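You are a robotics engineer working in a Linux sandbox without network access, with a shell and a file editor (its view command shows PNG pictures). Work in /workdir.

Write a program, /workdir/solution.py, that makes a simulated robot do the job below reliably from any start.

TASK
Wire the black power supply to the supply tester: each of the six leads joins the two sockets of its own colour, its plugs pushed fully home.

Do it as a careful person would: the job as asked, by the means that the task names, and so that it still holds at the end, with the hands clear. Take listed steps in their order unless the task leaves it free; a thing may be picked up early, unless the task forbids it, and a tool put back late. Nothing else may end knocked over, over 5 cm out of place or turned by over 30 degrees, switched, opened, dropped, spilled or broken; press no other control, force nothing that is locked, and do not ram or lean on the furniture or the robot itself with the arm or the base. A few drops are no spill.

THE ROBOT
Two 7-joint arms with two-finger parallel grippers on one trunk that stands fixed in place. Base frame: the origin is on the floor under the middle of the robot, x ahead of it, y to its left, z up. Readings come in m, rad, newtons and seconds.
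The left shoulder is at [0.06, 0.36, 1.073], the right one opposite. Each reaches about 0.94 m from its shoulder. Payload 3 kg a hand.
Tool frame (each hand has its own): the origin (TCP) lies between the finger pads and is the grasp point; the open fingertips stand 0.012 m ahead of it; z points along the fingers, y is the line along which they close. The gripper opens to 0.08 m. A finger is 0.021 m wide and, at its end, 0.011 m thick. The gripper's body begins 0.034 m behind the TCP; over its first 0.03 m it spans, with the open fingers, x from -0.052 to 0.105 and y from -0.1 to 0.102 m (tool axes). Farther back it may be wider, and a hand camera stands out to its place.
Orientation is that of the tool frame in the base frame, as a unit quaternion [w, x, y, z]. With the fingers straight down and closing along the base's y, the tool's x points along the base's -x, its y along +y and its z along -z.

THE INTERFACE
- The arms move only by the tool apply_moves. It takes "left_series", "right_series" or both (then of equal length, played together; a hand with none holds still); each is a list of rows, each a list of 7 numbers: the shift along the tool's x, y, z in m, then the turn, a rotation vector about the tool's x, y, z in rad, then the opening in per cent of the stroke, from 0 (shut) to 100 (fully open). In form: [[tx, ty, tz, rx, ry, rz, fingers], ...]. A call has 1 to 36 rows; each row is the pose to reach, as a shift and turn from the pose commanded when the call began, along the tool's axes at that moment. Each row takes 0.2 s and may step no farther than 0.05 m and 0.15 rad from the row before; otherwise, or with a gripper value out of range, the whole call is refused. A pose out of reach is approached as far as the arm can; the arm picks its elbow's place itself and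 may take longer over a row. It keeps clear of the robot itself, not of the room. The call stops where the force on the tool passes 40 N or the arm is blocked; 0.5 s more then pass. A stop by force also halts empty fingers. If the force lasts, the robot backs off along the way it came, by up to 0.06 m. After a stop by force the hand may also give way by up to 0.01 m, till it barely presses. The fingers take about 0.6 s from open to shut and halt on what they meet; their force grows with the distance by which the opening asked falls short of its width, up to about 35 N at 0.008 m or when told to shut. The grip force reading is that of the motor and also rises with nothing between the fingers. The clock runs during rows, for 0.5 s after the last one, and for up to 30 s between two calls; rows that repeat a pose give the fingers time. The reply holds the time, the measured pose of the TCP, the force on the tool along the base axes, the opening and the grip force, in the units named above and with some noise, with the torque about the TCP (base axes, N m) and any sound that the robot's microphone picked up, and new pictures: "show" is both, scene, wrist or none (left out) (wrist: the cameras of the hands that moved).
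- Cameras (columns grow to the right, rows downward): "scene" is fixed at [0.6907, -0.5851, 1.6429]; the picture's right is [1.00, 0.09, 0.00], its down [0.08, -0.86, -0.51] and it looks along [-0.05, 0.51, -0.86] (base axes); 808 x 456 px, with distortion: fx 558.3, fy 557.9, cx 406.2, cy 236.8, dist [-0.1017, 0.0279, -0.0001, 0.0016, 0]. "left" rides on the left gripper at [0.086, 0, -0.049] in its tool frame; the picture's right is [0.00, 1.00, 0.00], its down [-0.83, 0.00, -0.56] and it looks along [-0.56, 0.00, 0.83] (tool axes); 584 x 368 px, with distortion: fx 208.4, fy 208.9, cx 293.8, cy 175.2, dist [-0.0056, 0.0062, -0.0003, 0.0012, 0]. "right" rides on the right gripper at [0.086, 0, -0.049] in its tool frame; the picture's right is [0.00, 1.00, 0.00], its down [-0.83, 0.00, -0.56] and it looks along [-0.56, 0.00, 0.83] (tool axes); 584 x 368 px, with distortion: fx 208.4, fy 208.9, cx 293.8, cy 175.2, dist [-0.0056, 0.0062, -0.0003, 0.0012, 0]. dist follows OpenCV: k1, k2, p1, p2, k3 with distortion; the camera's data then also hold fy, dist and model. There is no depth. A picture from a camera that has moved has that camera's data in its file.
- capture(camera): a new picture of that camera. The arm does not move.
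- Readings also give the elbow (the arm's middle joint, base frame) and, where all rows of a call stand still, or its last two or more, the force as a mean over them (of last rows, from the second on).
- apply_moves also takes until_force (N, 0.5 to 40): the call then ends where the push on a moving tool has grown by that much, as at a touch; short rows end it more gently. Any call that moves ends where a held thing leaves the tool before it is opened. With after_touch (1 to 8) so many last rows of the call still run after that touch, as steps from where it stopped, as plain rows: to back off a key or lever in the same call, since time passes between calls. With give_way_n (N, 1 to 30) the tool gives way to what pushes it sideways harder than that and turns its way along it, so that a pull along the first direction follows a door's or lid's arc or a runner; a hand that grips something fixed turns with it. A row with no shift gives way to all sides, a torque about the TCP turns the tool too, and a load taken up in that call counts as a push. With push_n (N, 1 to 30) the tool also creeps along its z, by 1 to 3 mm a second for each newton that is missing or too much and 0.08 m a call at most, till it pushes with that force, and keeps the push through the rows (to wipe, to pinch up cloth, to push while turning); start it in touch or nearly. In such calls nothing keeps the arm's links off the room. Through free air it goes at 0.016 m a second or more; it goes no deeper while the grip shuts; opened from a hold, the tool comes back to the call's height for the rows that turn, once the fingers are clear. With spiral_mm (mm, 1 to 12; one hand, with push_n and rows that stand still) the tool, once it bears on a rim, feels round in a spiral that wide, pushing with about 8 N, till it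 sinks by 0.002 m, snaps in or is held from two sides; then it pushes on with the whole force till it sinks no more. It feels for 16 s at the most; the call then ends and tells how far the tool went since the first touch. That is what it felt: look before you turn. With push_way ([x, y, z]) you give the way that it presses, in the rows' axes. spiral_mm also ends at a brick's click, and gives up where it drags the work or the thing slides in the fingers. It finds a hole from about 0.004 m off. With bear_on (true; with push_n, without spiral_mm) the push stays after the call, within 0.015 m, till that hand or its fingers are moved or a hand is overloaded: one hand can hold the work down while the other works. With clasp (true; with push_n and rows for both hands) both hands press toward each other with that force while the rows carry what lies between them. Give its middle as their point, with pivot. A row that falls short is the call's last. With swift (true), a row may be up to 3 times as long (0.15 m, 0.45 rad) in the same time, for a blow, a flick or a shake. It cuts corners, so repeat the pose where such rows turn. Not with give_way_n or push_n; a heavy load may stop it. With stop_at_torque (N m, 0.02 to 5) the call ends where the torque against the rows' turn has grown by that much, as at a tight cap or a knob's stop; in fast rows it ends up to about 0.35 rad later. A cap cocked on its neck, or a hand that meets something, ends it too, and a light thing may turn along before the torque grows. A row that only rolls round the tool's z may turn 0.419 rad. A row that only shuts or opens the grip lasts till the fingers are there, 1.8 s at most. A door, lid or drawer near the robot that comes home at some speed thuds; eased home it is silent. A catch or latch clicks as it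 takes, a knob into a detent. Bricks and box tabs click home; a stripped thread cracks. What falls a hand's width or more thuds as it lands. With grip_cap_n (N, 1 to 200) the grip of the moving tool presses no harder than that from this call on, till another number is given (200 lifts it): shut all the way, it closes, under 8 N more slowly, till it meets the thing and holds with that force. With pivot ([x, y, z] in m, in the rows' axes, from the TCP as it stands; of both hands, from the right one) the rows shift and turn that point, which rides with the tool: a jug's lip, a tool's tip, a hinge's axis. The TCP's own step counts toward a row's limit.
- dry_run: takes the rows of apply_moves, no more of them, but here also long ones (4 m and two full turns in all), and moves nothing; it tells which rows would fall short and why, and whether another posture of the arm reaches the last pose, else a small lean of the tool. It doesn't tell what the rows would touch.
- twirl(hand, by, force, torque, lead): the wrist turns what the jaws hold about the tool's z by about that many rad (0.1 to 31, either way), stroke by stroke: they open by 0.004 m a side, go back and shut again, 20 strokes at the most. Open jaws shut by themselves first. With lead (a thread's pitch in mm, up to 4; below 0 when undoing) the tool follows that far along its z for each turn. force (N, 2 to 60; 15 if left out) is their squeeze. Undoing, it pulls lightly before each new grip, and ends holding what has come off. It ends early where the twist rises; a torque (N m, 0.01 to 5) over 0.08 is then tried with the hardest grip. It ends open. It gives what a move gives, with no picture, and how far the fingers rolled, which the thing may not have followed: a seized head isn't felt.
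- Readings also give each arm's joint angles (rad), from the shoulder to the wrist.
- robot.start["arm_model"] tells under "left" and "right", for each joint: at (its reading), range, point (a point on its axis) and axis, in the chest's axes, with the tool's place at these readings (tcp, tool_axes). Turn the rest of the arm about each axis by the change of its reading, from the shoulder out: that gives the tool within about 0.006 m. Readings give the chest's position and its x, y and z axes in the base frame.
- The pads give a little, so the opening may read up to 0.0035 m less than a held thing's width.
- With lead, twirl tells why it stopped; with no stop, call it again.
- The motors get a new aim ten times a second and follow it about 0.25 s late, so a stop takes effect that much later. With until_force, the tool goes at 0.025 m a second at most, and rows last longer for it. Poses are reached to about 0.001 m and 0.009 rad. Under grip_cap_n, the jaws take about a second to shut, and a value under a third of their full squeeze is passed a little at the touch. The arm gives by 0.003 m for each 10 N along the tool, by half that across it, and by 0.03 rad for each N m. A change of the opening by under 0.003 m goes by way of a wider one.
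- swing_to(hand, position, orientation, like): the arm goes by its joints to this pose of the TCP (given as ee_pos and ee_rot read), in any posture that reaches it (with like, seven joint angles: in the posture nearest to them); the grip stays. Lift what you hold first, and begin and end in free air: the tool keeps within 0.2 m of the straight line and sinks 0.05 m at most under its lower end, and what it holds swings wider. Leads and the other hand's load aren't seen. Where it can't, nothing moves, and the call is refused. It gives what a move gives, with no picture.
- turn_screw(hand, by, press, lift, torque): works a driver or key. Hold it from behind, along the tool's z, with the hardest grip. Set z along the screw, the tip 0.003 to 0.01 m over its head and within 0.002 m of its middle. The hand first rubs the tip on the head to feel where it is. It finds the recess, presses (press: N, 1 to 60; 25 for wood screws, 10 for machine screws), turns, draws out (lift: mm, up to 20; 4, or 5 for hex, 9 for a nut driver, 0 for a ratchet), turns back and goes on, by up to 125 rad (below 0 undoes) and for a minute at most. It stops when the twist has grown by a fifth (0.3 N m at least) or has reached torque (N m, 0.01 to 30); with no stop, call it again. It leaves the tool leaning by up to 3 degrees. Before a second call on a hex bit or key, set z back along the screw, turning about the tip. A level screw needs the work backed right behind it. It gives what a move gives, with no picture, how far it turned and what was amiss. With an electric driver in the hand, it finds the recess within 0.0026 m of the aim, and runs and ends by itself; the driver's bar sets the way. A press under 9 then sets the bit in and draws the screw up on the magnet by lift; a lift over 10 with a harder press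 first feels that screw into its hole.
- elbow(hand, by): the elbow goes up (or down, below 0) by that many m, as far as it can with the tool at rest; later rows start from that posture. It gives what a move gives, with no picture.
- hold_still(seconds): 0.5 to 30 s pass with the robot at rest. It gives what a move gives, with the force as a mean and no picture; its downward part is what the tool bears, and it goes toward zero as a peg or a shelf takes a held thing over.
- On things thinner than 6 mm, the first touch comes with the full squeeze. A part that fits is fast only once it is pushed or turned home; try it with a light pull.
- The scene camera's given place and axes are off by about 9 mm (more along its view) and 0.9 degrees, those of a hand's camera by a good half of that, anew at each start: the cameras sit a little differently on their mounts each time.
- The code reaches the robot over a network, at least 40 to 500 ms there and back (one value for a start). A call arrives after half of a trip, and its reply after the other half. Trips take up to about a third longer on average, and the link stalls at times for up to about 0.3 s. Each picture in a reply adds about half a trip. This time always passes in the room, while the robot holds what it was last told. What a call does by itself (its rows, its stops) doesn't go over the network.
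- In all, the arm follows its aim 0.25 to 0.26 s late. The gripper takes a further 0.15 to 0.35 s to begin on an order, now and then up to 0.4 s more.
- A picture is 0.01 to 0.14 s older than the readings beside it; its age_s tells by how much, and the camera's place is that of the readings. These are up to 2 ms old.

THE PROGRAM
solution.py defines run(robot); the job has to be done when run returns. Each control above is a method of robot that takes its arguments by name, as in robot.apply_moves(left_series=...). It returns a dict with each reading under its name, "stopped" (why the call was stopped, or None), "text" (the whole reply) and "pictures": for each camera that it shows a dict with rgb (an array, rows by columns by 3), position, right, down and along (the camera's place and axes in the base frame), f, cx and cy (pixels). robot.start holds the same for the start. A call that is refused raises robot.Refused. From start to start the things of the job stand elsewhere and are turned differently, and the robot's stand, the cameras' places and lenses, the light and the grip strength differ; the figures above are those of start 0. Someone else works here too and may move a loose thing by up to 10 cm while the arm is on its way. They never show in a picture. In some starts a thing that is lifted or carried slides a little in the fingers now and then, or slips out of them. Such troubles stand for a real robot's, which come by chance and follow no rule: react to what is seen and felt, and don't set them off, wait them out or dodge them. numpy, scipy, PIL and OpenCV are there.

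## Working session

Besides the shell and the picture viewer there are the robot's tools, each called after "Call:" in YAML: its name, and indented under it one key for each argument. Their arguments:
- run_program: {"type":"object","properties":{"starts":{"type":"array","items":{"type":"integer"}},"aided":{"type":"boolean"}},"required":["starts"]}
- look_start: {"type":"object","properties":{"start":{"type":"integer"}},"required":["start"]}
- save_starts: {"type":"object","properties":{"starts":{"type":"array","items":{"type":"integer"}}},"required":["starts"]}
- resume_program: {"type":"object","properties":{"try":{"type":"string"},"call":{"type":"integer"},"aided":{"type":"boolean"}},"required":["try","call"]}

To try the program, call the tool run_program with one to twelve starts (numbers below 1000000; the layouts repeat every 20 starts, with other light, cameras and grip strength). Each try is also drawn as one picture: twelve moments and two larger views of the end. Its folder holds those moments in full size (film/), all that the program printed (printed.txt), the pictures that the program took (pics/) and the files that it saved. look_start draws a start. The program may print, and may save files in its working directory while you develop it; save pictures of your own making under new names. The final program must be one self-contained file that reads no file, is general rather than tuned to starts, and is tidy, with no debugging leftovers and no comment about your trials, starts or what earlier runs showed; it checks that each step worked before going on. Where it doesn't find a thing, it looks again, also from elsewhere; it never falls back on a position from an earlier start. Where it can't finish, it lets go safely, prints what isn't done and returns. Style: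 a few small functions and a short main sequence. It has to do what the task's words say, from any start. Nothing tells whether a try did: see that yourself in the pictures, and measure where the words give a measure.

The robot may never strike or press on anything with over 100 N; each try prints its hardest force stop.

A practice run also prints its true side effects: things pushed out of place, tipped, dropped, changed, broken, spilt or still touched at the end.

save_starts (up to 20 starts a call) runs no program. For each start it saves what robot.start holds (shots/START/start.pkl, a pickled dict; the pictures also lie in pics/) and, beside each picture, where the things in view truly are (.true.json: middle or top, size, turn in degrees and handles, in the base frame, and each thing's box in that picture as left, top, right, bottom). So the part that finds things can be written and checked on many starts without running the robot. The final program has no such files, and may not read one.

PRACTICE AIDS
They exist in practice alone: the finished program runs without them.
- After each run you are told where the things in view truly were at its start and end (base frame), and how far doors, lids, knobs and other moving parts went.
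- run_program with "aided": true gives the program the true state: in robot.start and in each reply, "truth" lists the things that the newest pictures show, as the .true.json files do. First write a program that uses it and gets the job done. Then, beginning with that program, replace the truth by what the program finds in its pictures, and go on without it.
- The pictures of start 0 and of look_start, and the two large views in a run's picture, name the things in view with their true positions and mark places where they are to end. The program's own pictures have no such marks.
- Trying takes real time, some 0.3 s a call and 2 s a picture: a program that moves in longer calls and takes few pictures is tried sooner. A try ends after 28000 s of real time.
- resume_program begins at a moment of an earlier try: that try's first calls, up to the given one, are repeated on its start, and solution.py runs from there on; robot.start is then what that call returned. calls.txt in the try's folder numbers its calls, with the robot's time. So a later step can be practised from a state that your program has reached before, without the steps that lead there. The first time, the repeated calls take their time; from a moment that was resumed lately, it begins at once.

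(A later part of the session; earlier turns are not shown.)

```bash
cd /workdir; cat src/d_panel.py src/e_plug.py
```

```text
# ---------------------------------------------------------------- sockets

def socket_on(device, colour):
    return shift(0, *DEVICES[device]["sockets"][colour])


def frame_points(device, colour, inset=0.0):
    """Points round a socket's coloured frame in the panel's frame, with the edges' directions."""
    half = (WIDTH[colour] / 2 + FRAME_RIM - inset, FRAME_HEIGHT / 2 - inset)
    across = grid((0,), np.linspace(-0.8, 0.8, 6) * half[0], (half[1], -half[1]))
    upright = grid((0,), (half[0], -half[0]), np.linspace(-0.75, 0.75, 4) * half[1])
    along = np.repeat([(0, 1, 0), (0, 0, 1)], (len(across), len(upright)), 0)
    return carry(socket_on(device, colour), np.r_[across, upright]), along


def search_panel(view, device, height):
    """The best guess at a panel from blobs of its colours, and how well its frames match (0 to 1)."""
    spots = []
    for colour in HUES:
        _, _, stats, middles = cv2.connectedComponentsWithStats(view.mask(colour).astype(np.uint8))
        blobs = middles[1:][(stats[1:, 4] > 8) & (stats[1:, 4] < 5000)]
        y, z = DEVICES[device]["sockets"][colour]
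        spots += [(*p[:2], y) for p in (view.ground(blobs, height + z) if len(blobs) else ())]
    if not spots:
        return None, 0.0
    turns = np.radians(np.arange(0, 360, 2.0))
    x, y, side = (np.repeat(column, len(turns)) for column in np.transpose(spots))
    turns = np.tile(turns, len(spots))
    left = np.c_[-np.sin(turns), np.cos(turns), 0 * turns]
    origins = np.c_[x, y, 0 * x + height] - side[:, None] * left
    facing = np.cross(left, view.camera[:3, 3] - origins)[:, 2] > 0.02
    origins, left, turns = origins[facing], left[facing], turns[facing]
    score = np.zeros(len(turns))
    for colour in HUES:
        points = np.r_[frame_points(device, colour, 0.003)[0][::2], frame_points(device, colour, -0.008)[0][::3]]
        world = origins[:, None] + points[:, 1, None] * left[:, None] + points[:, 2, None] * (0, 0, 1)
        mask = cv2.GaussianBlur(view.mask(colour).astype(np.float32), (0, 0), 1)
        hits = np.concatenate([sample(mask, part) for part in np.array_split(view.project(world), 1 + len(turns) // 30000)])
        score += np.minimum(0.7, hits[:, :10].mean(1) - hits[:, 10:].mean(1)) / (0.7 * len(HUES))
    best = np.argmax(score)
    return level(origins[best], turns[best]), score[best]


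def panel_outlines(view, device, panel, filled, reach):
    """The frames' borders in a picture; of a filled socket only the part above its plug."""
    outlines = []
    eye = between(panel, view.camera)[:3, 3]
    for colour, (y, z) in DEVICES[device]["sockets"].items():
        sight = eye - (0, y, z)
        if -sight[0] < 0.22 * np.linalg.norm(sight):
            continue
        points, along = frame_points(device, colour)
        keep = points[:, 2] > (z + THICK / 2 if (device, colour) in filled else -1)
        outward = normals(view, carry(panel, points[keep]), along[keep] @ panel[:3, :3].T, carry(panel, (0, y, z)))
        outlines.append(Outline(view, colour, panel, points[keep], outward, reach))
    return outlines


def moved_panel(panel, step):
    return panel @ level((step[0], step[1], 0), step[2])


def fit_panel(view, device, panel, filled):
    """A panel's pose refined on one picture, and the number of border points that agree."""
    for reach in (6, 3, 2):
        outlines = panel_outlines(view, device, panel, filled, reach)
        if sum(len(o.points) for o in outlines) < 8:
            return panel, 0
        step = fit(lambda s: np.concatenate([o.misfit(moved_panel(panel, s)) - s[3] for o in outlines]),
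                   np.array([0.005, 0.005, 0.01, 0.2]))
        panel = moved_panel(panel, step)
    return panel, sum(int((np.abs(o.misfit(panel)) < 0.8).sum()) for o in outlines)


def fit_mount(views, panels, filled, free_height):
    """Adjust a hand camera's mount and both panels to all views; returns the panels and the error (px)."""
    mount, names = views[0].mount, list(panels)
    own = {(k, name): fit_panel(view, name, panels[name], filled)[0] for k, view in enumerate(views) for name in names}
    spread = np.r_[[0.005] * 3, [0.008] * 3, 0.003 if free_height else 1e-5, 0.2, [0.01, 0.01, 0.03] * len(names)]
    for reach in (4, 4, 2, 2):
        outlines = [(name, outline) for k, view in enumerate(views) for name in names
                    for outline in panel_outlines(view, name, own.pop((k, name), panels[name]), filled, reach)]

        def placed(step):
            return {name: shift(z=step[6]) @ moved_panel(panels[name], step[8 + 3 * k:]) for k, name in enumerate(names)}

        def residuals(step):
            moved = placed(step)
            return np.concatenate([[]] + [o.misfit(moved[name], mount + step[:6]) - step[7] for name, o in outlines])

        step = fit(residuals, spread)
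        errors = np.abs(residuals(step))
        panels = placed(step)
        mount += step[:6]
    return panels, np.median(errors) if len(errors) > 150 else np.inf


# ---------------------------------------------------------------- plugs

def plug_parts(colour):
    """Corners of a plug's body, nose, fan of wires and first stretch of cable."""
    half, nose, cable = WIDTH[colour] / 2, NOSE_HEIGHT[colour] / 2, (-0.0025, 0.0025)
    fan = grid((-BODY,), (0.003 - half, half - 0.003), (-nose / 2, nose / 2))
    return [grid((-BODY, 0), (-half, half), (-THICK / 2, THICK / 2)),
            grid((0, NOSE), (0.002 - half, half - 0.002), (-nose, nose)),
            np.r_[fan, grid((-BODY - FAN,), cable, cable)],
            grid((-BODY - FAN, -BODY - FAN - 0.014), cable, cable)]


def silhouette(view, colour, plug, parts=slice(None)):
    return paint(np.zeros(view.labels.shape, np.uint8),
                 [view.project(carry(plug, part)) for part in plug_parts(colour)[parts]]) > 0


class Matcher:
    """Compares the bench round a spot with a plug lying there at any heading, on a 1 mm grid."""

    SIZE, SLACK = 144, 24
    HEADINGS = np.radians(np.arange(0, 360, 5))

    def __init__(self, view, colour, spot):
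        self.colour, self.spot = COLOURS.index(colour), spot
        x, y = np.meshgrid(*[(np.arange(self.SIZE) - self.SIZE // 2) / 1000] * 2)
        self.pixels = view.project(spot + np.dstack([x, y, 0 * x]))
        eye, parts, templates = view.camera[:3, 3] - spot, plug_parts(colour), []
        blank = np.zeros(x.shape, np.uint8)
        for heading in self.HEADINGS:
            placed = level((0, 0, 0), heading) @ shift(BODY / 2)
            flat = [(eye[:2] + (p[:, :2] - eye[:2]) * eye[2] / (eye[2] - p[:, 2:])) * 1000 + self.SIZE // 2
                    for p in (carry(placed, part) for part in parts)]
            inside, nose, cable = (paint(blank.copy(), shapes) for shapes in (flat, flat[1:2], flat[3:]))
            surround = grown(inside, 3) & (inside == 0) & ~grown(cable, 4)
            inside += nose + cable
            templates.append((0.6 * inside / inside.sum(), 0.4 * surround / surround.sum()))
        self.spectra = np.conj(fft.rfft2(np.float32(templates)))

    def best(self, labels):
        """The score (1 is a perfect match) and the pose of the best match."""
        patch = sample(labels, self.pixels, HIDDEN)
        own = np.float32(patch == self.colour)
        evidence = fft.rfft2(np.float32([own - (patch == BARE), (patch != HIDDEN) - 2 * own]))
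        scores = fft.irfft2((self.spectra * evidence).sum(1))
        offsets = np.arange(-self.SLACK, self.SLACK + 1)
        scores = scores[:, offsets][:, :, offsets]
        k, row, column = np.unravel_index(np.argmax(scores), scores.shape)
        middle = self.spot + np.array([offsets[column], offsets[row], 0]) / 1000
        return scores.max(), level(middle, self.HEADINGS[k]) @ shift(BODY / 2)


def find_plugs(view, colour, height, ignore, count):
    """Up to count plugs of a colour that lie on the bench, as (score, pose), outside the ignored pixels."""
    labels = np.where(ignore, HIDDEN, view.labels).astype(np.int16)
    own = np.float32(labels == COLOURS.index(colour))
    size = view.scale((*view.camera[:2, 3], height)) * min(WIDTH[colour], 0.03)
    blobs = cv2.GaussianBlur(own, (0, 0), 0.3 * size)
    blobs -= 0.7 * cv2.GaussianBlur(np.float32(view.mask(colour)), (0, 0), 1.2 * size)
    matchers, found = [], []
    while len(matchers) < count + 3 and blobs.max() > 0.22:
        at = cv2.minMaxLoc(blobs)[3]
        cv2.circle(blobs, at, int(size), 0, -1)
        matchers.append(Matcher(view, colour, view.ground([at], height + THICK / 2)[0]))
    while matchers and len(found) < count:
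        score, plug = max((matcher.best(labels) for matcher in matchers), key=lambda match: match[0])
        if score < 0.5:
            break
        found.append((score, plug))
        labels[grown(silhouette(view, colour, plug), 1)] = HIDDEN
    return found


def plug_outline(view, colour, plug, others, reach):
    """The border of a plug's body and nose, where no other part of that colour adjoins it."""
    parts, points, outward = plug_parts(colour), [], []
    for k, corners in enumerate(parts[:2]):
        rest = others | silhouette(view, colour, plug, slice(1 - k, 2 - k)) | silhouette(view, colour, plug, slice(2, 4))
        hull = corners[cv2.convexHull(view.project(carry(plug, corners)).astype(np.float32), returnPoints=False)[:, 0]]
        for a, b in zip(hull, np.roll(hull, 1, 0)):
            length = np.linalg.norm(b - a)
            edge = a + np.arange(0.0012, length - 0.001, 0.0012)[:, None] * (b - a) / length
            across = normals(view, carry(plug, edge), plug[:3, :3] @ (b - a) / length, carry(plug, corners.mean(0)))
            clear = sample(rest.astype(np.uint8), view.project(carry(plug, edge)) + 2 * across) == 0
            points.append(edge[clear])
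            outward.append(across[clear])
    return Outline(view, colour, plug, np.concatenate(points), np.concatenate(outward), reach)


def fit_plug(view, colour, plug, spread, others=False, reaches=(5, 3, 2)):
    """A plug's pose refined on its border, and the share of the border that agrees."""
    step = np.zeros(6)
    for reach in reaches:
        outline = plug_outline(view, colour, nudged(plug, step), others, reach)
        if len(outline.points) < 12:
            return plug, 0.0
        step = fit(lambda s: outline.misfit(nudged(plug, s)), np.array(spread))
    return nudged(plug, step), (np.abs(outline.misfit(nudged(plug, step))) < 1).sum() / max(outline.seen, 25)
```

```bash
cd /workdir; cat src/f_bench.py src/g_crew.py
```

```text
# ---------------------------------------------------------------- the bench

def box_mask(view, boxes):
    corners = grid((-0.5, 0.5), (-0.5, 0.5), (0, 1))
    shapes = [view.project(carry(foot, corners * size)) for foot, size in boxes]
    return grown(paint(np.zeros(view.labels.shape, np.uint8), shapes), 2)


class Bench:
    """What is known of the devices, the scrap tray and the plugs that are home."""

    SKIN = np.concatenate([grid(*(np.linspace(*ends, count) for ends, count in zip(box, counts)))
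                           for box, counts in zip(HAND, ((5, 21, 2), (4, 4, 2), (3, 4, 2)))])

    def __init__(self, tester):
        self.panels, self.filled, self.tray = dict(tester=tester), set(), []

    @property
    def frame(self):
        return self.panels["tester"]

    @property
    def height(self):
        return self.frame[2, 3]

    def local(self, matrix):
        return between(self.frame, matrix)

    def socket(self, device, colour):
        return self.panels[device] @ socket_on(device, colour)

    def missing(self, colour):
        return [device for device in DEVICES if (device, colour) not in self.filled]

    def seated(self, colour):
        return [self.socket(device, colour) for device in DEVICES if (device, colour) in self.filled]

    def cases(self):
        """The devices and the tray, each as the pose of its foot and its size."""
        sizes = [DEVICES[name]["size"] for name in self.panels]
        return [(panel @ shift(size[0] / 2), size) for panel, size in zip(self.panels.values(), sizes)] + self.tray

    def clearance(self, tool, opening):
        """How far the hand is from the cases, the seated plugs, the wall and the unseen back of the bench."""
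        points, boxes = carry(tool, np.concatenate([self.SKIN] + finger_parts(opening))), self.cases()
        for device, colour in self.filled:
            y, z = DEVICES[device]["sockets"][colour]
            boxes.append((self.panels[device] @ shift(-BODY / 2, y), (BODY, WIDTH[colour], z + THICK / 2)))
        x, y, _ = seen_from(self.frame, points).T
        gaps = [(np.abs(seen_from(foot, points)) - np.multiply(size, (0.5, 0.5, 1))).max(1).min() for foot, size in boxes]
        return min(*gaps, (np.where(y < -0.26, 0.04, WALL) - x).min())

    def track(self, view, device):
        """Follow a device that may have been pushed; tells whether the picture shows its panel."""
        panel, count = fit_panel(view, device, self.panels[device], self.filled)
        if count < 30:
            guess, score = search_panel(view, device, self.height)
            if score > 0.45:
                panel, count = max((panel, count), fit_panel(view, device, guess, self.filled), key=lambda match: match[1])
        note("track", device, count, vector_of(between(self.panels[device], panel))[[0, 1, 5]])
        if count >= 16:
            self.panels[device] = panel
        return count >= 16

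    def find_tray(self, view):
        """The tray is the one red thing that is far broader than a plug."""
        radius = 0.022 * view.scale(self.frame[:3, 3])
        broad = grown(~grown(~grown(view.mask("red"), 3), radius + 3), radius) & view.over_mat(0.05)
        spots = carry(self.frame, grid(np.arange(-0.3, 0.1, 0.004), np.arange(-0.5, 0.5, 0.004), (0,)))
        hits = [sample(broad.astype(np.uint8), view.project(spots + (0, 0, z))) > 0 for z in (0.005, TRAY_HEIGHT)]
        if np.all(hits, 0).sum() > 100:
            middle, size, turn = cv2.minAreaRect(np.float32(spots[np.all(hits, 0), :2]))
            if not self.tray or np.prod(size) > 0.8 * np.prod(self.tray[0][1][:2]):
                self.tray = [(level((*middle, self.height), np.radians(turn)), (*np.add(size, 0.008), TRAY_HEIGHT))]

    def evidence(self, view):
        """A picture's labels, HIDDEN wherever they tell nothing of the leads."""
        faces = [(panel, np.multiply(DEVICES[name]["size"], (0, 0.98, 0.8))) for name, panel in self.panels.items()]
        vague = (view.labels == BARE) & (grown(view.labels >= 0, 1) | box_mask(view, self.cases()))
        vague |= view.mask("white") & ~view.over_mat(0) & ~box_mask(view, faces)
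        vague |= view.mask("red") & grown(box_mask(view, self.tray), 4)
        return np.where(vague, HIDDEN, view.labels).astype(np.int16)

    def loose_plugs(self, view, colour):
        """The plugs of a colour that a picture shows lying on the bench."""
        ignore = box_mask(view, self.cases()) | ~view.over_mat(0.0 if colour == "white" else 0.03)
        for socket in self.seated(colour):
            ignore |= grown(silhouette(view, colour, socket, slice(0, 3)), 2)
        found, plugs = find_plugs(view, colour, self.height, ignore, len(self.missing(colour))), []
        for k, (score, plug) in enumerate(found):
            twin = silhouette(view, colour, found[1 - k][1]) if len(found) > 1 else False
            plug, share = fit_plug(view, colour, plug, (0.003, 0.003, 0.0005, 0.03, 0.05, 0.1), twin)
            note("plug", colour, score, share, vector_of(self.local(plug)), truth_error(colour, plug))
            if score + share > 1.05:
                plugs.append(level((*plug[:2, 3], self.height + THICK / 2), heading_of(plug)))
        return plugs

    def check_seated(self, views):
        """Strike off every plug whose place before its socket most pictures show to be bare."""
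        for device, colour in sorted(self.filled):
            top = grid(np.linspace(0.003 - BODY, -0.008, 5), np.linspace(-0.3, 0.3, 5) * WIDTH[colour], (THICK / 2,))
            top = carry(self.socket(device, colour), top)
            labels = np.array([sample(view.labels, view.project(top), HIDDEN) for view in views])
            if (labels == BARE).sum() > max(len(top), (labels == COLOURS.index(colour)).sum()):
                print(f"The {colour} plug has come out of the {device}.")
                note("GONE", device, colour)
                self.filled.remove((device, colour))


# ---------------------------------------------------------------- the leads in space

class Scene:
    """The leads as coloured points, carved out of several pictures, and the extent of the mat."""

    CELL, SHAPE, STEP = 0.002, (250, 420), 0.008

    def __init__(self, bench, views):
        self.bench, self.views, self.corner = bench, views, bench.frame @ shift(-0.36, -0.42)
        images, found = [bench.evidence(view) for view in views], []
        for z in np.arange(0, 0.12, self.CELL):
            votes = self.layer(images, z)
            cells = np.argwhere((votes >= 0).sum(0) >= 3)
            votes = votes[:, cells[:, 0], cells[:, 1]]
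            counts = (votes == np.arange(len(COLOURS))[:, None, None]).sum(1)
            keep = counts.max(0) >= 3 + (votes == BARE).sum(0)
            found.append(np.c_[cells * self.CELL, np.full(len(cells), z), counts.argmax(0)][keep])
        found = np.concatenate(found)
        points = carry(self.corner, found[:, :3])
        solid = np.any([(np.abs(seen_from(foot, points)) < np.multiply(size, (0.5, 0.5, 1)) + (0.004, 0, 0)).all(1)
                        for foot, size in bench.cases()[:len(DEVICES)]], 0)
        self.points, self.colours = points[~solid], found[~solid, 3]
        mat = (self.layer([np.int16(view.mat) for view in views], 0) > 0).sum(0) >= 2
        mat = paint(np.zeros(self.SHAPE, np.uint8), [np.argwhere(~grown(~mat, 4))[:, ::-1]])
        self.inland = cv2.distanceTransform(np.uint8(grown(mat, 4)), cv2.DIST_L2, 3) * self.CELL

    def layer(self, images, z):
        return np.array([view.rectified(image, self.corner @ shift(z=z), self.CELL, self.SHAPE)
                         for view, image in zip(self.views, images)])

    def cells(self, points):
        """The rows and columns of the cells under points."""
        cells = np.rint(seen_from(self.corner, points)[..., :2] / self.CELL).astype(int)
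        return tuple(np.clip(cells[..., k], 0, self.SHAPE[k] - 1) for k in (0, 1))

    def relief(self, points):
        """A map of how high the given points stand over the bench; below 0 where there are none."""
        heights = np.full(self.SHAPE, -1, np.float32)
        np.maximum.at(heights, self.cells(points), points[:, 2] - self.bench.height)
        return cv2.dilate(heights, np.ones((3, 3)))

    def own(self, colour):
        return self.colours == COLOURS.index(colour)

    def plugs(self, colour):
        """The plugs of a colour that lie flat on the bench, from left to right."""
        points, plugs = self.points[self.own(colour)], []
        body = grid(np.linspace(0.002 - BODY, -0.002, 6), np.linspace(-0.4, 0.4, 5) * WIDTH[colour], (-0.004, 0, 0.004))
        for view in sorted(self.views, key=lambda view: distance(view.camera, pose(points.mean(0)))):
            for plug in self.bench.loose_plugs(view, colour):
                solid = (cKDTree(points).query(carry(plug, body))[0] < 0.002).mean()
                note("  solid", solid)
                if solid > 0.75 and all(distance(plug, other) > 0.012 for other in plugs):
                    plugs.append(plug)
            if len(plugs) >= len(self.bench.missing(colour)):
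                break
        return sorted(plugs, key=lambda plug: -self.bench.local(plug)[1, 3])

    def trace(self, colour, start):
        """Points along a cable, STEP apart, from a pose backward for as far as it can be followed."""
        points = self.points[self.own(colour)]
        tree, spot, way = cKDTree(points), start[:3, 3], -start[:3, 0]
        bends, trail = grid(*[np.linspace(-0.8, 0.8, 9)] * 3), [spot]
        while len(trail) * self.STEP < CABLE + BODY + FAN:
            ways = way + bends - np.outer(bends @ way, way)
            ways /= np.linalg.norm(ways, axis=1, keepdims=True)
            gaps = tree.query(spot + np.arange(0.006, 0.03, 0.005)[:, None, None] * ways, distance_upper_bound=0.01)[0]
            evidence = np.exp(-(gaps / 0.003) ** 2).mean(0) - 0.5 * (1 - ways @ way)
            if evidence.max() < 0.15:
                break
            way = ways[np.argmax(evidence)]
            spot = spot + self.STEP * way
            offsets = points[tree.query_ball_point(spot, 0.006)] - spot
            if len(offsets):
                spot = spot + (offsets - np.outer(offsets @ way, way)).mean(0)
            trail.append(spot)
        return np.array(trail)

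    def legs(self, colour, plugs):
        """For each loose end of a lead, the points along its cable from the plug on."""
        legs = [self.trace(colour, plug @ shift(-BODY - FAN)) for plug in plugs]
        if len(plugs) < len(self.bench.missing(colour)):
            points = self.points[self.own(colour)]
            starts = [socket @ shift(-BODY - FAN) for socket in self.bench.seated(colour)]
            hindmost = points[np.argsort(seen_from(self.corner, points)[:, 0])[:60]].mean(0)
            starts = starts or [level(hindmost, heading_of(self.corner) + turn) for turn in (-1.9, 1.9)]
            for trail in legs[:] or [self.trace(colour, start) for start in starts]:
                legs.append(trail[::-1][int((NOSE + BODY + FAN) / self.STEP):])
        return [leg for leg in legs if len(leg) > 4]

    def covered(self, colour, leg):
        """For each point of a leg, whether another lead passes over it."""
        return self.relief(self.points[~self.own(colour)])[self.cells(leg)] > leg[:, 2] - self.bench.height + 0.005


# ---------------------------------------------------------------- two arms at one bench

class Crew:
    """Both arms; one works over the bench while the other waits by its shoulder."""

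    LOOKOUTS = ((0.45, 0.0, 0.0), (0.45, -0.3, 1.2), (0.45, -0.3, -1.2), (0.35, -0.1, 2.4))
    SIGHTS = ((-0.16, 0.05, 0.13, -22, 45), (-0.16, -0.05, 0.13, 22, 45), (-0.15, 0.0, 0.10, 0, 55),
              (-0.21, 0.05, 0.16, 0, 40), (-0.17, 0.0, 0.22, 0, 25))

    def __init__(self, robot):
        self.arms = [Arm(robot, side) for side in ("left", "right")]
        self.active = None
        pictures = robot.start["pictures"]
        views = [View(pictures[arm.side], arm.mount, arm.pose) for arm in self.arms[::-1]]
        self.bench = Bench(self.find_tester(views + [View(pictures["scene"])]))

    def find_tester(self, views):
        """A first idea of where the tester stands, from the given pictures or else from further ones."""
        arm = self.arms[1]
        more = (arm.look(level((x, y, 1.2), turn) @ pose(turn=(0, np.pi, 0))) for x, y, turn in self.LOOKOUTS)
        for view in itertools.chain(views, more):
            panel, score = search_panel(view, "tester", BENCH_HEIGHT)
            if score > 0.7:
                return panel
        raise Setback("the tester is nowhere to be seen")

    def aloft(self, tool):
        """The tool drawn up and away from the wall, where the arm can swing."""
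        back = min(0.0, -0.12 - self.bench.local(tool)[0, 3])
        return pose(back * self.bench.frame[:3, 0]) @ raised(tool, self.bench.height + 0.22)

    def route(self, start, goal):
        if distance(start, goal) < 0.001:
            return [goal]
        return [raised(tool, self.bench.height + SAFE) for tool in (start, goal)] + [goal]

    def plan(self, poses, arms=None):
        """The arm that best follows a chain of poses, and the posture it must swing to first, if any."""
        options = []
        for arm in sorted(arms or self.arms, key=lambda arm: arm is not self.active):
            entry = self.aloft(poses[0])
            starts, room = (part[0] for part in arm.chain.postures(entry[None]))
            joints, least = arm.chain.follow(starts, [entry, poses[0]])
            ways = list(zip(starts, joints, np.minimum(room, least), [0.1 * (arm is self.active)] * len(starts)))
            if arm is self.active:
                joints, least = arm.chain.follow(arm.reading("joint angles")[None], [arm.aim] + self.route(arm.aim, poses[0]))
                ways.append((None, joints[0], least[0], 0.2))
            ways = [way for way in ways if way[2] > 0.02]
            ahead = arm.chain.follow(np.array([way[1] for way in ways]), poses)[1] if ways else []
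            options += [(min(room, least, 0.3) + bonus, arm, start)
                        for (start, _, room, bonus), least in zip(ways, ahead) if least > 0.02]
            if options and max(option[0] for option in options) > 0.3:
                break
        return max(options, key=lambda option: option[0])[1:] if options else None

    def reachable(self, tools):
        """For each pose, whether some arm reaches it with room to spare."""
        return np.max([arm.chain.postures(np.array(tools))[1].max(1) for arm in self.arms], 0) > 0.08

    def park(self, arm):
        postures = np.array([[turn, -0.8, 0, 2.35, 0, 1.55, -0.8] for turn in np.arange(-0.6, 1.3, 0.1)])
        tips, tools = arm.chain.forward(postures)[:2]
        k = np.argmax(carry(np.linalg.inv(self.bench.frame), tips)[:, 0] < -0.04)
        arm.move(raised(arm.aim, self.bench.height + SAFE), self.aloft(arm.aim))
        arm.swing(pose(tips[k], Rotation.from_matrix(tools[k]).as_rotvec()), postures[k])

    def travel(self, arm, start, goal):
        """Take an arm to a goal, by way of a swing to the start posture if there is one."""
        if arm is not self.active:
            self.park(self.arms[arm is self.arms[0]])
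            self.active = arm
        if start is not None:
            arm.move(raised(arm.aim, self.bench.height + SAFE), self.aloft(arm.aim))
            arm.swing(self.aloft(goal), start)
        arm.go(*self.route(arm.aim, goal))
        note("travel", arm.side, start is not None, distance(arm.pose, goal), arm.reading("joint angles").round(1))
        if distance(arm.pose, goal) > 0.01:
            raise Setback(f"the {arm.side} arm fell short of its goal")

    def approach(self, poses):
        """Bring a suitable arm, its camera measured, to the first pose of a chain; None if none can follow it."""
        plan = self.plan(poses)
        if plan and not plan[0].calibrated:
            self.calibrate(plan[0])
            plan = self.plan(poses)
        if plan:
            self.travel(*plan, poses[0])
            return plan[0]

    def calibrate(self, arm):
        """Look at the panels from several sides to learn how the hand's camera sits."""
        bench, views = self.bench, []
        middle = np.clip(bench.local(pose(arm.chain.points[0]))[1, 3] - 0.45, 0.07, 0.17)
        for x, y, z, turn, tilt in self.SIGHTS:
            goal = bench.frame @ level((x, middle + y, z), np.radians(turn)) @ lean(tilt)
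            plan = self.plan([goal], [arm])
            if plan:
                self.travel(*plan, goal)
                views.append(arm.look())
        if len(views) < 2:
            raise Setback(f"the {arm.side} arm cannot get a look at the panels")
        for device in DEVICES:
            panel, score = max((search_panel(view, device, bench.height) for view in views), key=lambda match: match[1])
            if score > 0.7 or device not in bench.panels and score > 0.4:
                bench.panels[device] = panel
        if len(bench.panels) < len(DEVICES):
            raise Setback("the supply is nowhere to be seen")
        panels, error = fit_mount(views, bench.panels, bench.filled, not any(a.calibrated for a in self.arms))
        note("mount", arm.side, len(views), arm.mount, error, [vector_of(p)[[0, 1, 2, 5]].round(4) for p in panels.values()])
        if error > 0.6:
            arm.mount[:] = 0
            raise Setback(f"the {arm.side} camera's pictures of the panels do not agree")
        bench.panels, arm.calibrated = panels, True
```

```bash
cd /workdir; cat src/h_grasp.py src/i_steps.py; cat dev/mk dev/hook.py dev/lib.py dev/show.py dev/n dev/t14.py
```

```text
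# ---------------------------------------------------------------- grasps

def grip_on(tilt):
    """The tool in the frame of the plug that it holds."""
    return shift(-0.0165, 0, 0.008) @ lean(tilt)


def crowding(view, bench, tool, inner, opening, own):
    """The share of the fingers' landing places and closing sweep that other things take up."""
    sweep = np.arange(inner, opening / 2 + 0.012, 0.001)
    taken = (view.labels >= 0) & ~own & (view.over_mat(0) | ~view.mask("white"))
    shares = []
    for side in (1, -1):
        spots = carry(tool, grid(np.linspace(-0.0105, 0.0105, 12), side * sweep, (0.0, 0.01)))
        spots[:, 2] = bench.height + 0.006
        shares.append(sample(taken.astype(np.uint8), view.project(spots)).mean())
    return max(shares)


def clear_tilts(bench, colour, plug, room=0.002):
    return [tilt for tilt in (30, 35, 40) if bench.clearance(plug @ grip_on(tilt), WIDTH[colour] + 0.01) > room]


def free_opening(view, bench, colour, plug, tilt):
    """The widest useful opening with which the fingers come down freely beside a plug, if any."""
    own = grown(silhouette(view, colour, plug), 0.002 * view.scale(plug[:3, 3]))
    for opening in WIDTH[colour] + np.array([0.014, 0.01, 0.006]):
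        if crowding(view, bench, plug @ grip_on(tilt), WIDTH[colour] / 2 - 0.004, opening, own) < 0.04:
            return opening


def carry_route(bench, colour, device, plug, tilt):
    """The poses that the tool goes through from above a plug to its socket."""
    tool, socket = plug @ grip_on(tilt), bench.socket(device, colour)
    above = raised(tool, bench.height + CARRY)
    return [above, tool, above, sighting_pose(bench, socket), socket @ grip_on(tilt)]


def sighting_pose(bench, socket):
    """Where the camera sees both a socket and the plug in the hand."""
    return raised(socket @ shift(-0.12) @ lean(32), bench.height + CARRY)


def trace_cable(view, bench, colour, plug):
    """Poses along the cable behind a plug, 1 cm apart, as far as it can be followed."""
    mask = cv2.GaussianBlur(np.float32(view.mask(colour)), (0, 0), 1)
    spot, trail = plug @ shift(-BODY - FAN, 0, -0.003), []
    turns, ray = np.radians(np.arange(-30, 31, 5)), grid(-np.arange(0.004, 0.025, 0.002), (0,), (0,))
    while len(trail) < 16:
        spots = [spot @ level((0, 0, 0), turn) for turn in turns]
        evidence = sample(mask, view.project([carry(s, ray) for s in spots])).mean(1) - 0.15 * np.abs(turns)
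        if evidence.max() < 0.2:
            break
        spot = spots[np.argmax(evidence)] @ shift(-0.01)
        trail.append(spot)
    return trail


def cable_opening(view, bench, colour, tool):
    """The widest useful opening with which the fingers come down freely beside a cable, if any."""
    for opening in (0.024, 0.018, 0.013):
        middle = carry(tool, grid((-0.016, 0.016), (-opening / 2, opening / 2), (0.0, 0.012)))
        middle[:, 2] = bench.height + 0.006
        own = (paint(np.zeros(view.labels.shape, np.uint8), [view.project(middle)]) > 0) & grown(view.mask(colour), 1)
        if crowding(view, bench, tool, 0.0, opening, own) < 0.04:
            return opening


def cable_grasps(view, bench, colour, plug, chance):
    """Tool poses that can pinch the cable behind a plug, the most promising first."""
    options = []
    for k, spot in enumerate(trace_cable(view, bench, colour, plug)):
        for turn, tilt in itertools.product((0, -25, 25, -45, 45), (30, 15, 0)):
            tool = level((*spot[:2, 3], bench.height), heading_of(spot) + np.radians(turn)) @ lean(tilt)
            tool = shift(z=-carry(tool, (-0.0105, 0, 0.012))[2] + bench.height) @ tool @ shift(0.0001 * tilt, 0, 0)
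            tool[:2, 3] -= (carry(tool, (-0.0002 * tilt, 0, 0.01)) - spot[:3, 3])[:2]
            options.append((0.01 * abs(k - 0.7) + 0.0006 * abs(turn) + 0.0004 * abs(tilt - 20) + chance(), tool))
    tools = [tool for _, tool in sorted(options, key=lambda option: option[0])]
    return [tool for tool in tools if bench.clearance(tool, 0.024) > 0.003]


def resting_places(view, bench, colour, plug, chance):
    """Free places for a plug from which it is easily picked up, the nearest first."""
    here, options = bench.local(plug), []
    own = grown(view.mask(colour), 1) & grown(silhouette(view, colour, plug), 3)
    taken = np.float32((view.labels >= 0) & ~own) * np.where(view.mask(colour), 0.5, 1).astype(np.float32)
    patch = grid(np.arange(-0.04, 0.012, 0.003), np.linspace(-1, 1, 21) * (WIDTH[colour] / 2 + 0.022), (0,))
    for x, y, turn in grid(np.arange(-0.2, -0.06, 0.01), np.arange(-0.2, 0.33, 0.01), np.radians((-30, -15, 0, 15, 30))):
        place = level((x, y, THICK / 2), turn)
        if 0.02 < distance(place, here) < 0.2:
            twist = abs(vector_of(between(here, place))[5])
            crowd = sample(taken, view.project(carry(bench.frame @ place, patch)), 1).mean()
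            options.append((distance(place, here) + 0.03 * twist + 0.02 * abs(turn) + crowd + chance(), bench.frame @ place))
    places = [place for _, place in sorted(options, key=lambda option: option[0])]
    return [place for place in places[:400] if 30 in clear_tilts(bench, colour, place, 0.012)]


# ---------------------------------------------------------------- steps

def survey(crew, colour):
    """Look over the bench, from several places if need be, for the loose plugs of a colour."""
    bench, best = crew.bench, (None, [])
    near = (0.02, 0.15) if crew.active is crew.arms[1] else (0.15, 0.02)
    for x, y, z in ((-0.17, near[0], 0.2), (-0.17, near[1], 0.2), (-0.23, -0.08, 0.16), (-0.23, 0.24, 0.16), (-0.1, 0.1, 0.25)):
        arm = crew.approach([bench.frame @ shift(x, y, z) @ lean(30)])
        if arm is None:
            continue
        view = arm.look()
        bench.find_tray(view)
        for device in DEVICES:
            bench.track(view, device)
        plugs = bench.loose_plugs(view, colour)
        if len(plugs) > len(best[1]):
            best = view, plugs
        if len(plugs) == len(bench.missing(colour)):
            break
    if not best[1]:
        raise Setback(f"no loose {colour} plug is to be seen")
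    return best


def next_move(bench, colour, plugs):
    """Which plug goes to which device next: the move that spreads the springy lead the most."""
    plugs = sorted(plugs, key=lambda plug: -bench.local(plug)[1, 3])

    def spread(device):
        left = device == "supply"
        return (bench.local(bench.socket(device, colour))[1, 3] - bench.local(plugs[left - 1])[1, 3]) * (2 * left - 1)

    device = max(bench.missing(colour), key=spread)
    return plugs[(device == "supply") - 1], device


def pinch(arm, tool, opening):
    """Lower the fingers to a grasp on the bench and shut them; returns the width."""
    arm.opening = opening
    over = shift(z=0.022) @ tool
    arm.go(raised(over, arm.aim[2, 3]))
    arm.go(over, until_force=6)
    arm.settle(over)
    arm.move(shift(z=-0.022) @ arm.aim, stride=0.003, until_force=6)
    note("pinch", opening, vector_of(between(tool, arm.pose)), arm.pose[2, 3], arm.reading("ft_force"))
    if arm.pose[2, 3] > tool[2, 3] + 0.003:
        raise Setback("the fingers came down on something")
    return arm.grip(0)


def release(arm, margin, *way_out):
    arm.grip(float(arm.reading("width")) + 2 * margin)
    arm.go(*way_out)
    arm.opening = 0.08


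def lay_down(arm, bench, tool):
    """Carry what the fingers hold low over the bench, put it down and let go."""
    lift = max(arm.aim[2, 3], tool[2, 3] + 0.02)
    if arm.move(raised(arm.aim, lift), raised(tool, lift), until_force=3):
        note("laid")
    arm.move(shift(z=tool[2, 3] + 0.001 - arm.aim[2, 3]) @ arm.aim, until_force=5)
    release(arm, 0.005, raised(arm.aim, bench.height + CARRY))


def centre_on_cable(view, colour, tool, height):
    """The grasp shifted across the cable to where a new picture shows it."""
    offsets = np.arange(-0.01, 0.0101, 0.0005)
    spots = carry(tool, grid((-0.007, -0.004, -0.001), offsets, (0.01,)))
    spots[:, 2] = height + 0.004
    hits = sample(np.float32(view.mask(colour)), view.project(spots)).reshape(3, -1).mean(0)
    if hits.sum() < 4:
        raise Setback(f"the {colour} cable is no longer where it was")
    return tool @ shift(0, np.average(offsets, weights=hits))


def relocate(crew, view, colour, device, plug, chance):
    """Draw a plug that cannot be picked where it lies to a better place, by its cable."""
    bench = crew.bench
    places = resting_places(view, bench, colour, plug, chance)[:60]
    places = list(itertools.compress(places, crew.reachable([p @ shift(0.02) @ grip_on(30) for p in places]))) if places else []
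    tools = cable_grasps(view, bench, colour, plug, chance)
    tools = list(itertools.compress(tools, crew.reachable(tools))) if tools else []
    note("relocate", len(places), len(tools))
    tools = (tool for tool in tools if cable_opening(view, bench, colour, tool))
    for tool in itertools.islice(tools, 8):
        ends = (place @ between(plug, tool) for place in places)
        end = next((end for end in ends if bench.clearance(end, 0.016) > 0.004), None)
        arm = end is not None and crew.approach([shift(z=HOVER) @ tool, tool, end])
        if arm:
            note("  cable", vector_of(bench.local(tool @ lean(0))), "to", vector_of(bench.local(end @ between(tool, plug))))
            view = arm.look()
            tool = centre_on_cable(view, colour, tool, bench.height)
            opening = cable_opening(view, bench, colour, tool) or 0.013
            width = pinch(arm, tool, opening)
            note("  width", width)
            if not 0.001 < width < 0.009:
                raise Setback(f"the fingers missed the {colour} cable")
            return lay_down(arm, bench, end)
    raise Setback(f"the {colour} lead offers no hold")


def pick(crew, view, colour, device, plug):
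    """Take hold of a plug; returns the arm and the plug's pose in its hand, or else the newest sight of it."""
    bench = crew.bench
    for tilt in clear_tilts(bench, colour, plug):
        arm = crew.approach(carry_route(bench, colour, device, plug, tilt))
        if arm:
            break
    else:
        return None, view, plug
    view = arm.look()
    seen = min(bench.loose_plugs(view, colour), key=lambda other: distance(other, plug), default=None)
    if seen is None or distance(seen, plug) > 0.015 or abs(vector_of(between(plug, seen))[5]) > 0.4:
        raise Setback(f"the {colour} plug is not where it was")
    tilt = min((other for other in clear_tilts(bench, colour, seen) if other >= tilt), default=None)
    opening = tilt and free_opening(view, bench, colour, seen, tilt)
    if not opening:
        return None, view, seen
    width = pinch(arm, seen @ grip_on(tilt), opening)
    note("  width", width, WIDTH[colour], tilt)
    if not -0.003 < width - WIDTH[colour] < 0.0005:
        raise Setback(f"the fingers closed to {width:.4f} m on the {colour} plug")
    held = between(arm.pose, seen)
    return arm, view, shift(held[0, 3], 0, held[2, 3]) @ np.linalg.inv(lean(tilt))


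def check_hold(view, colour, held):
    """The plug's pose in the hand as a picture shows it."""
    plug, share = fit_plug(view, colour, view.tool @ held, (0.002, 0.002, 0.002, 0.01, 0.08, 0.02), reaches=(8, 4, 2))
    change = vector_of(between(view.tool @ held, plug))
    note("hold", share, (change[:3] * 1000).round(1), np.degrees(change[3:]).round(1), truth_error(colour, view.tool @ held))
    return held


def push_home(arm, bench, colour, device, held, search):
    """Set the plug before its socket, feel for the opening and push; tells whether it latched."""
    socket = bench.socket(device, colour)
    ready = socket @ shift(-NOSE - 0.004) @ np.linalg.inv(held)
    over = pose(-0.004 * socket[:3, 0]) @ ready
    arm.go(raised(over, arm.aim[2, 3]), over, until_force=8)
    arm.go(ready)
    arm.settle(ready)
    note("ready", vector_of(between(socket, arm.pose @ held)), arm.reading("ft_force"))
    way = (socket[:3, 0] @ arm.aim[:3, :3]).tolist()
    arm.move(arm.aim, rest=3, push_n=20, push_way=way, spiral_mm=search)
    latched = "snap" in str(arm.reply.get("heard"))
    note("pushed", latched, vector_of(between(socket, arm.pose @ held)), arm.reading("ft_force"))
    return latched


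def plug_in(crew, arm, colour, device, held):
    """Carry a held plug to its socket and push it home."""
    bench = crew.bench
    arm.go(raised(arm.aim, bench.height + CARRY), until_force=10)
    for search in (4, 6):
        view = arm.look(sighting_pose(bench, bench.socket(device, colour)), until_force=12)
        note("sight", arm.reading("ft_force"), arm.reading("width"))
        if abs(view.width - WIDTH[colour]) > 0.004:
            raise Setback(f"the {colour} plug slipped out of the fingers")
        held = check_hold(view, colour, held)
        if not bench.track(view, device):
            raise Setback(f"the {device}'s sockets cannot be made out")
        if push_home(arm, bench, colour, device, held, search):
            socket = bench.socket(device, colour)
            bench.panels[device] = bench.panels[device] @ shift(between(socket, arm.pose @ held)[0, 3])
            bench.filled.add((device, colour))
            back = pose(-0.008 * socket[:3, 0]) @ arm.aim
            return release(arm, 0.003, raised(back, bench.height + SAFE))
        back = pose(-0.02 * bench.frame[:3, 0]) @ arm.aim
        arm.go(back, raised(back, bench.height + CARRY), until_force=12)
    raise Setback(f"the {colour} plug does not latch in the {device}")


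def let_go(crew):
    """Put down whatever the working hand holds and lift it clear."""
    arm, bench = crew.active, crew.bench
    if arm and arm.opening == 0:
        x, y = bench.local(arm.aim)[:2, 3]
        tool = bench.frame @ shift(min(x, -0.11), y, THICK / 2) @ grip_on(30)
        lay_down(arm, bench, tool)
    elif arm:
        arm.move(raised(arm.aim, bench.height + SAFE))
        arm.opening = 0.08


def wire(crew, colour):
    """Join both plugs of a lead to their sockets, looking again after every setback."""
    bench, setbacks = crew.bench, 0
    dice = np.random.default_rng(len(bench.filled))
    for _ in range(10):
        if not bench.missing(colour):
            return
        try:
            view, plugs = survey(crew, colour)
            plug, device = next_move(bench, colour, plugs)
            note("MOVE", colour, device, vector_of(bench.local(plug))[[0, 1, 5]])
            arm, view, plug = pick(crew, view, colour, device, plug)
            if arm:
                plug_in(crew, arm, colour, device, plug)
            else:
                relocate(crew, view, colour, device, plug, lambda: 0.01 * setbacks * dice.random())
        except Setback as setback:
            note("SETBACK", setback)
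            print(f"Trying again: {setback}.")
            setbacks += 1
            let_go(crew)


def run(robot):
    crew = Crew(robot)
    for colour in COLOURS:
        wire(crew, colour)
    crew.approach([crew.bench.frame @ shift(-0.17, 0.1, 0.2) @ lean(30)]).look()
    print(sorted(crew.bench.filled))
#!/bin/bash
cd /workdir; cat src/[a-z]_*.py "$@" dev/hook.py > solution.py

# ================================================================ DEV HOOKS
import pickle as _pickle, time as _time, traceback as _tb
LOG = []
NOW = {}
_View_init = View.__init__
def _init(self, picture, mount=np.zeros(6), tool=None, width=0.08):
    _View_init(self, picture, mount, tool, width)
    self.index = len(LOG)
    LOG.append(dict(pic=picture, mount=mount, tool=tool, width=width, truth=NOW.get('truth'), tag='>'.join(f.name for f in _tb.extract_stack()[-5:-1]), time=NOW.get('time'), call=NOW.get('n')))
View.__init__ = _init
np.set_printoptions(suppress=True, linewidth=200)
NOTES = []
def note(*a):
    NOTES.append(' '.join(map(str, ['[%s %.0f v%d]' % (NOW.get('n'), NOW.get('time', 0), len(LOG) - 1), *[np.round(x, 4) if isinstance(x, (np.ndarray, float, np.floating)) else x for x in a]])))
def truth_error(colour, plug):
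    T = [t for t in NOW.get('truth') or [] if t['name'] == colour + ' plug']
    if not T: return ''
    t = min(T, key=lambda t: np.linalg.norm(t['centre'] - plug[:3, 3]))
    e = vector_of(between(level(t['centre'], np.radians(t['yaw'] + 90)) @ shift(0.0125), plug))
    return 'err %s %.0f tilt %s' % ((e[:3] * 1000).round(1), np.degrees(e[5]), t['tilt'])
class Spy:
    def __init__(self, robot):
        self.r, self.start, self.Refused = robot, robot.start, robot.Refused
        NOW.update(n=0, time=robot.start['time'], truth=robot.start.get('truth'))
    def __getattr__(self, name):
        def call(**kw):
            r = getattr(self.r, name)(**kw)
            NOW['n'] += 1
            NOW['time'] = r.get('time', NOW['time'])
            if r.get('truth'): NOW['truth'] = r['truth']
            if name != 'dry_run' and (r.get('stopped') or r.get('heard')):
                note('  ', name, r.get('heard'), str(r.get('stopped'))[:110], [l[:80] for l in r['text'].split('\n') if 'first touch' in l])
            return r
        return call
_run = run
def run(robot):
    t = _time.process_time()
    try:
        _run(Spy(robot))
    except Exception:
        print(_tb.format_exc()); note(_tb.format_exc())
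    finally:
        note('cpu', _time.process_time() - t)
        for e in LOG:
            e['pic'] = dict(e['pic'], rgb=cv2.imencode('.png', e['pic']['rgb'])[1])
        _pickle.dump(LOG, open('log.pkl', 'wb'))
        open('notes.txt', 'w').write('\n'.join(NOTES) + '\n')
import glob,sys,pickle,json,time
sys.path.insert(0,'/workdir/dev')
from mont import mont
exec(compile(''.join(open(f).read() for f in sorted(glob.glob('/workdir/src/[a-z]_*.py'))),'sol','exec'))
PAL=np.array([dict(white=[255,255,255],blue=[40,90,255],green=[0,200,0],red=[255,0,0],yellow=[255,220,0],purple=[170,50,220])[c] for c in COLOURS]+[[90,40,40],[30,30,30]],np.uint8)
def note(*a): print(*a)
def truth_error(*a): return ''
def labimg(v): return PAL[v.labels]
def start(i): return pickle.load(open(f'/workdir/shots/{i}/start.pkl','rb'))
def rpose(r,h):
    return pose(r[h+'_ee_pos'],Rotation.from_quat(np.roll(r[h+'_ee_rot'],-1)).as_rotvec())
def loadlog(run):
    L=pickle.load(open(f'/workdir/runs/{run}/log.pkl','rb'))
    for e in L: e['pic']=dict(e['pic'],rgb=cv2.imdecode(e['pic']['rgb'],1))
    return L
def view_of(e,mount=None): return View(e['pic'],e['mount'] if mount is None else mount,e['tool'],e['width'])
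def truth_plugs(truth,colour):
    return [level(t['centre'],np.radians(t['yaw']+90))@shift(0.0125) for t in truth if t['name']==colour+' plug']
def draw_plug(img,v,colour,plug,k=1,col=(0,255,255)):
    for part in plug_parts(colour):
        h=cv2.convexHull(np.round((v.project(carry(plug,part))*k+(k-1)/2)*16).astype(np.int32))
        cv2.polylines(img,[h],True,col,1,cv2.LINE_AA,4)
class FakeRobot:
    def __init__(s,i): s.start=start(i%20)
def fake_crew(i,tester,supply,filled=()):
    c=Crew(FakeRobot(i)); c.bench.panels=dict(tester=level(tester[:3],tester[3]),supply=level(supply[:3],supply[3])); c.bench.filled=set(filled); return c
np.set_printoptions(suppress=True,linewidth=200,precision=3)
from lib import *
L=loadlog(sys.argv[1]); idx=eval(sys.argv[2]); ims=[]
for i in idx:
    im=L[i]['pic']['rgb'].copy(); cv2.putText(im,'v%d c%s'%(i,L[i]['call']),(5,20),0,0.6,(0,255,255),2); ims.append(im)
    if len(sys.argv)>5: ims.append(labimg(view_of(L[i])))
mont(ims,int(sys.argv[3]),float(sys.argv[4]))
#!/bin/bash
# dev/n run from to
grep -v "\] track\|\] travel\|apply_moves snap\|\] ready" /workdir/runs/$1/notes.txt | sed 's/  */ /g' | cut -c1-${4:-150} | sed -n "${2:-1},${3:-200}p"
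from lib import *
L=loadlog('008_start5')
P=pickle.load(open('/workdir/runs/008_start5/panels.pkl','rb'))
bench=Bench(P['tester']); bench.panels=P
idx=eval(sys.argv[1])
views=[view_of(L[i]) for i in idx]
bench.find_tray(views[1]); print(bench.tray and (vector_of(bench.local(bench.tray[0][0])),bench.tray[0][1]))
def box_mask(view,boxes):
    shapes=[view.project(carry(foot, grid((-0.5, 0.5), (-0.5, 0.5), (0, 1)) * size)) for foot,size in boxes]
    return paint(np.zeros(view.labels.shape,np.uint8),shapes)>0
def carve(views):
    t=time.time()
    ax=np.arange(-0.34,0.12,0.002),np.arange(-0.38,0.4,0.002),np.arange(0.001,0.1,0.002)
    pts=carry(bench.frame,np.stack(np.meshgrid(*ax,indexing='ij'),-1).reshape(-1,3)).astype(np.float32)
    votes=[]
    for v in views:
        lab=v.labels.copy()
        lab[v.mask('white')&~v.over_mat(0)]=HIDDEN
        lab[v.mask('red')&grown(box_mask(v,bench.tray),3)]=HIDDEN
        lab=np.where((lab==BARE)&grown(lab>=0,1),HIDDEN,lab).astype(np.int16)
        px=v.project(pts)
        l=np.concatenate([sample(lab,p,HIDDEN) for p in np.array_split(px,1+len(px)//30000)])
        keep=l!=BARE
        pts=pts[keep]; votes=[x[keep] for x in votes]+[l[keep]]
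        print(len(pts),time.time()-t)
    votes=np.array(votes)
    counts=np.array([(votes==k).sum(0) for k in range(6)])
    return carry(np.linalg.inv(bench.frame),pts),counts.argmax(0),counts.max(0),votes
pts,col,n,votes=carve(views)
def draw(pts,col):
    im=np.zeros((480+130,820,3),np.uint8)+40
    o=np.argsort(pts[:,2])
    for p,c in zip(pts[o],col[o]):
        k=0.45+0.55*min(1,p[2]/0.05)
        cv2.circle(im,(int((0.41-p[1])*1000),int((0.13-p[0])*1000)),1,(PAL[c]*k).tolist(),-1)
        cv2.circle(im,(int((0.41-p[1])*1000),600-int(p[2]*1000)),1,PAL[c].tolist(),-1)
    return im
mont([draw(pts[n>=k],col[n>=k]) for k in (2,3)]+[labimg(v) for v in views[:2]],2,1.0)
```

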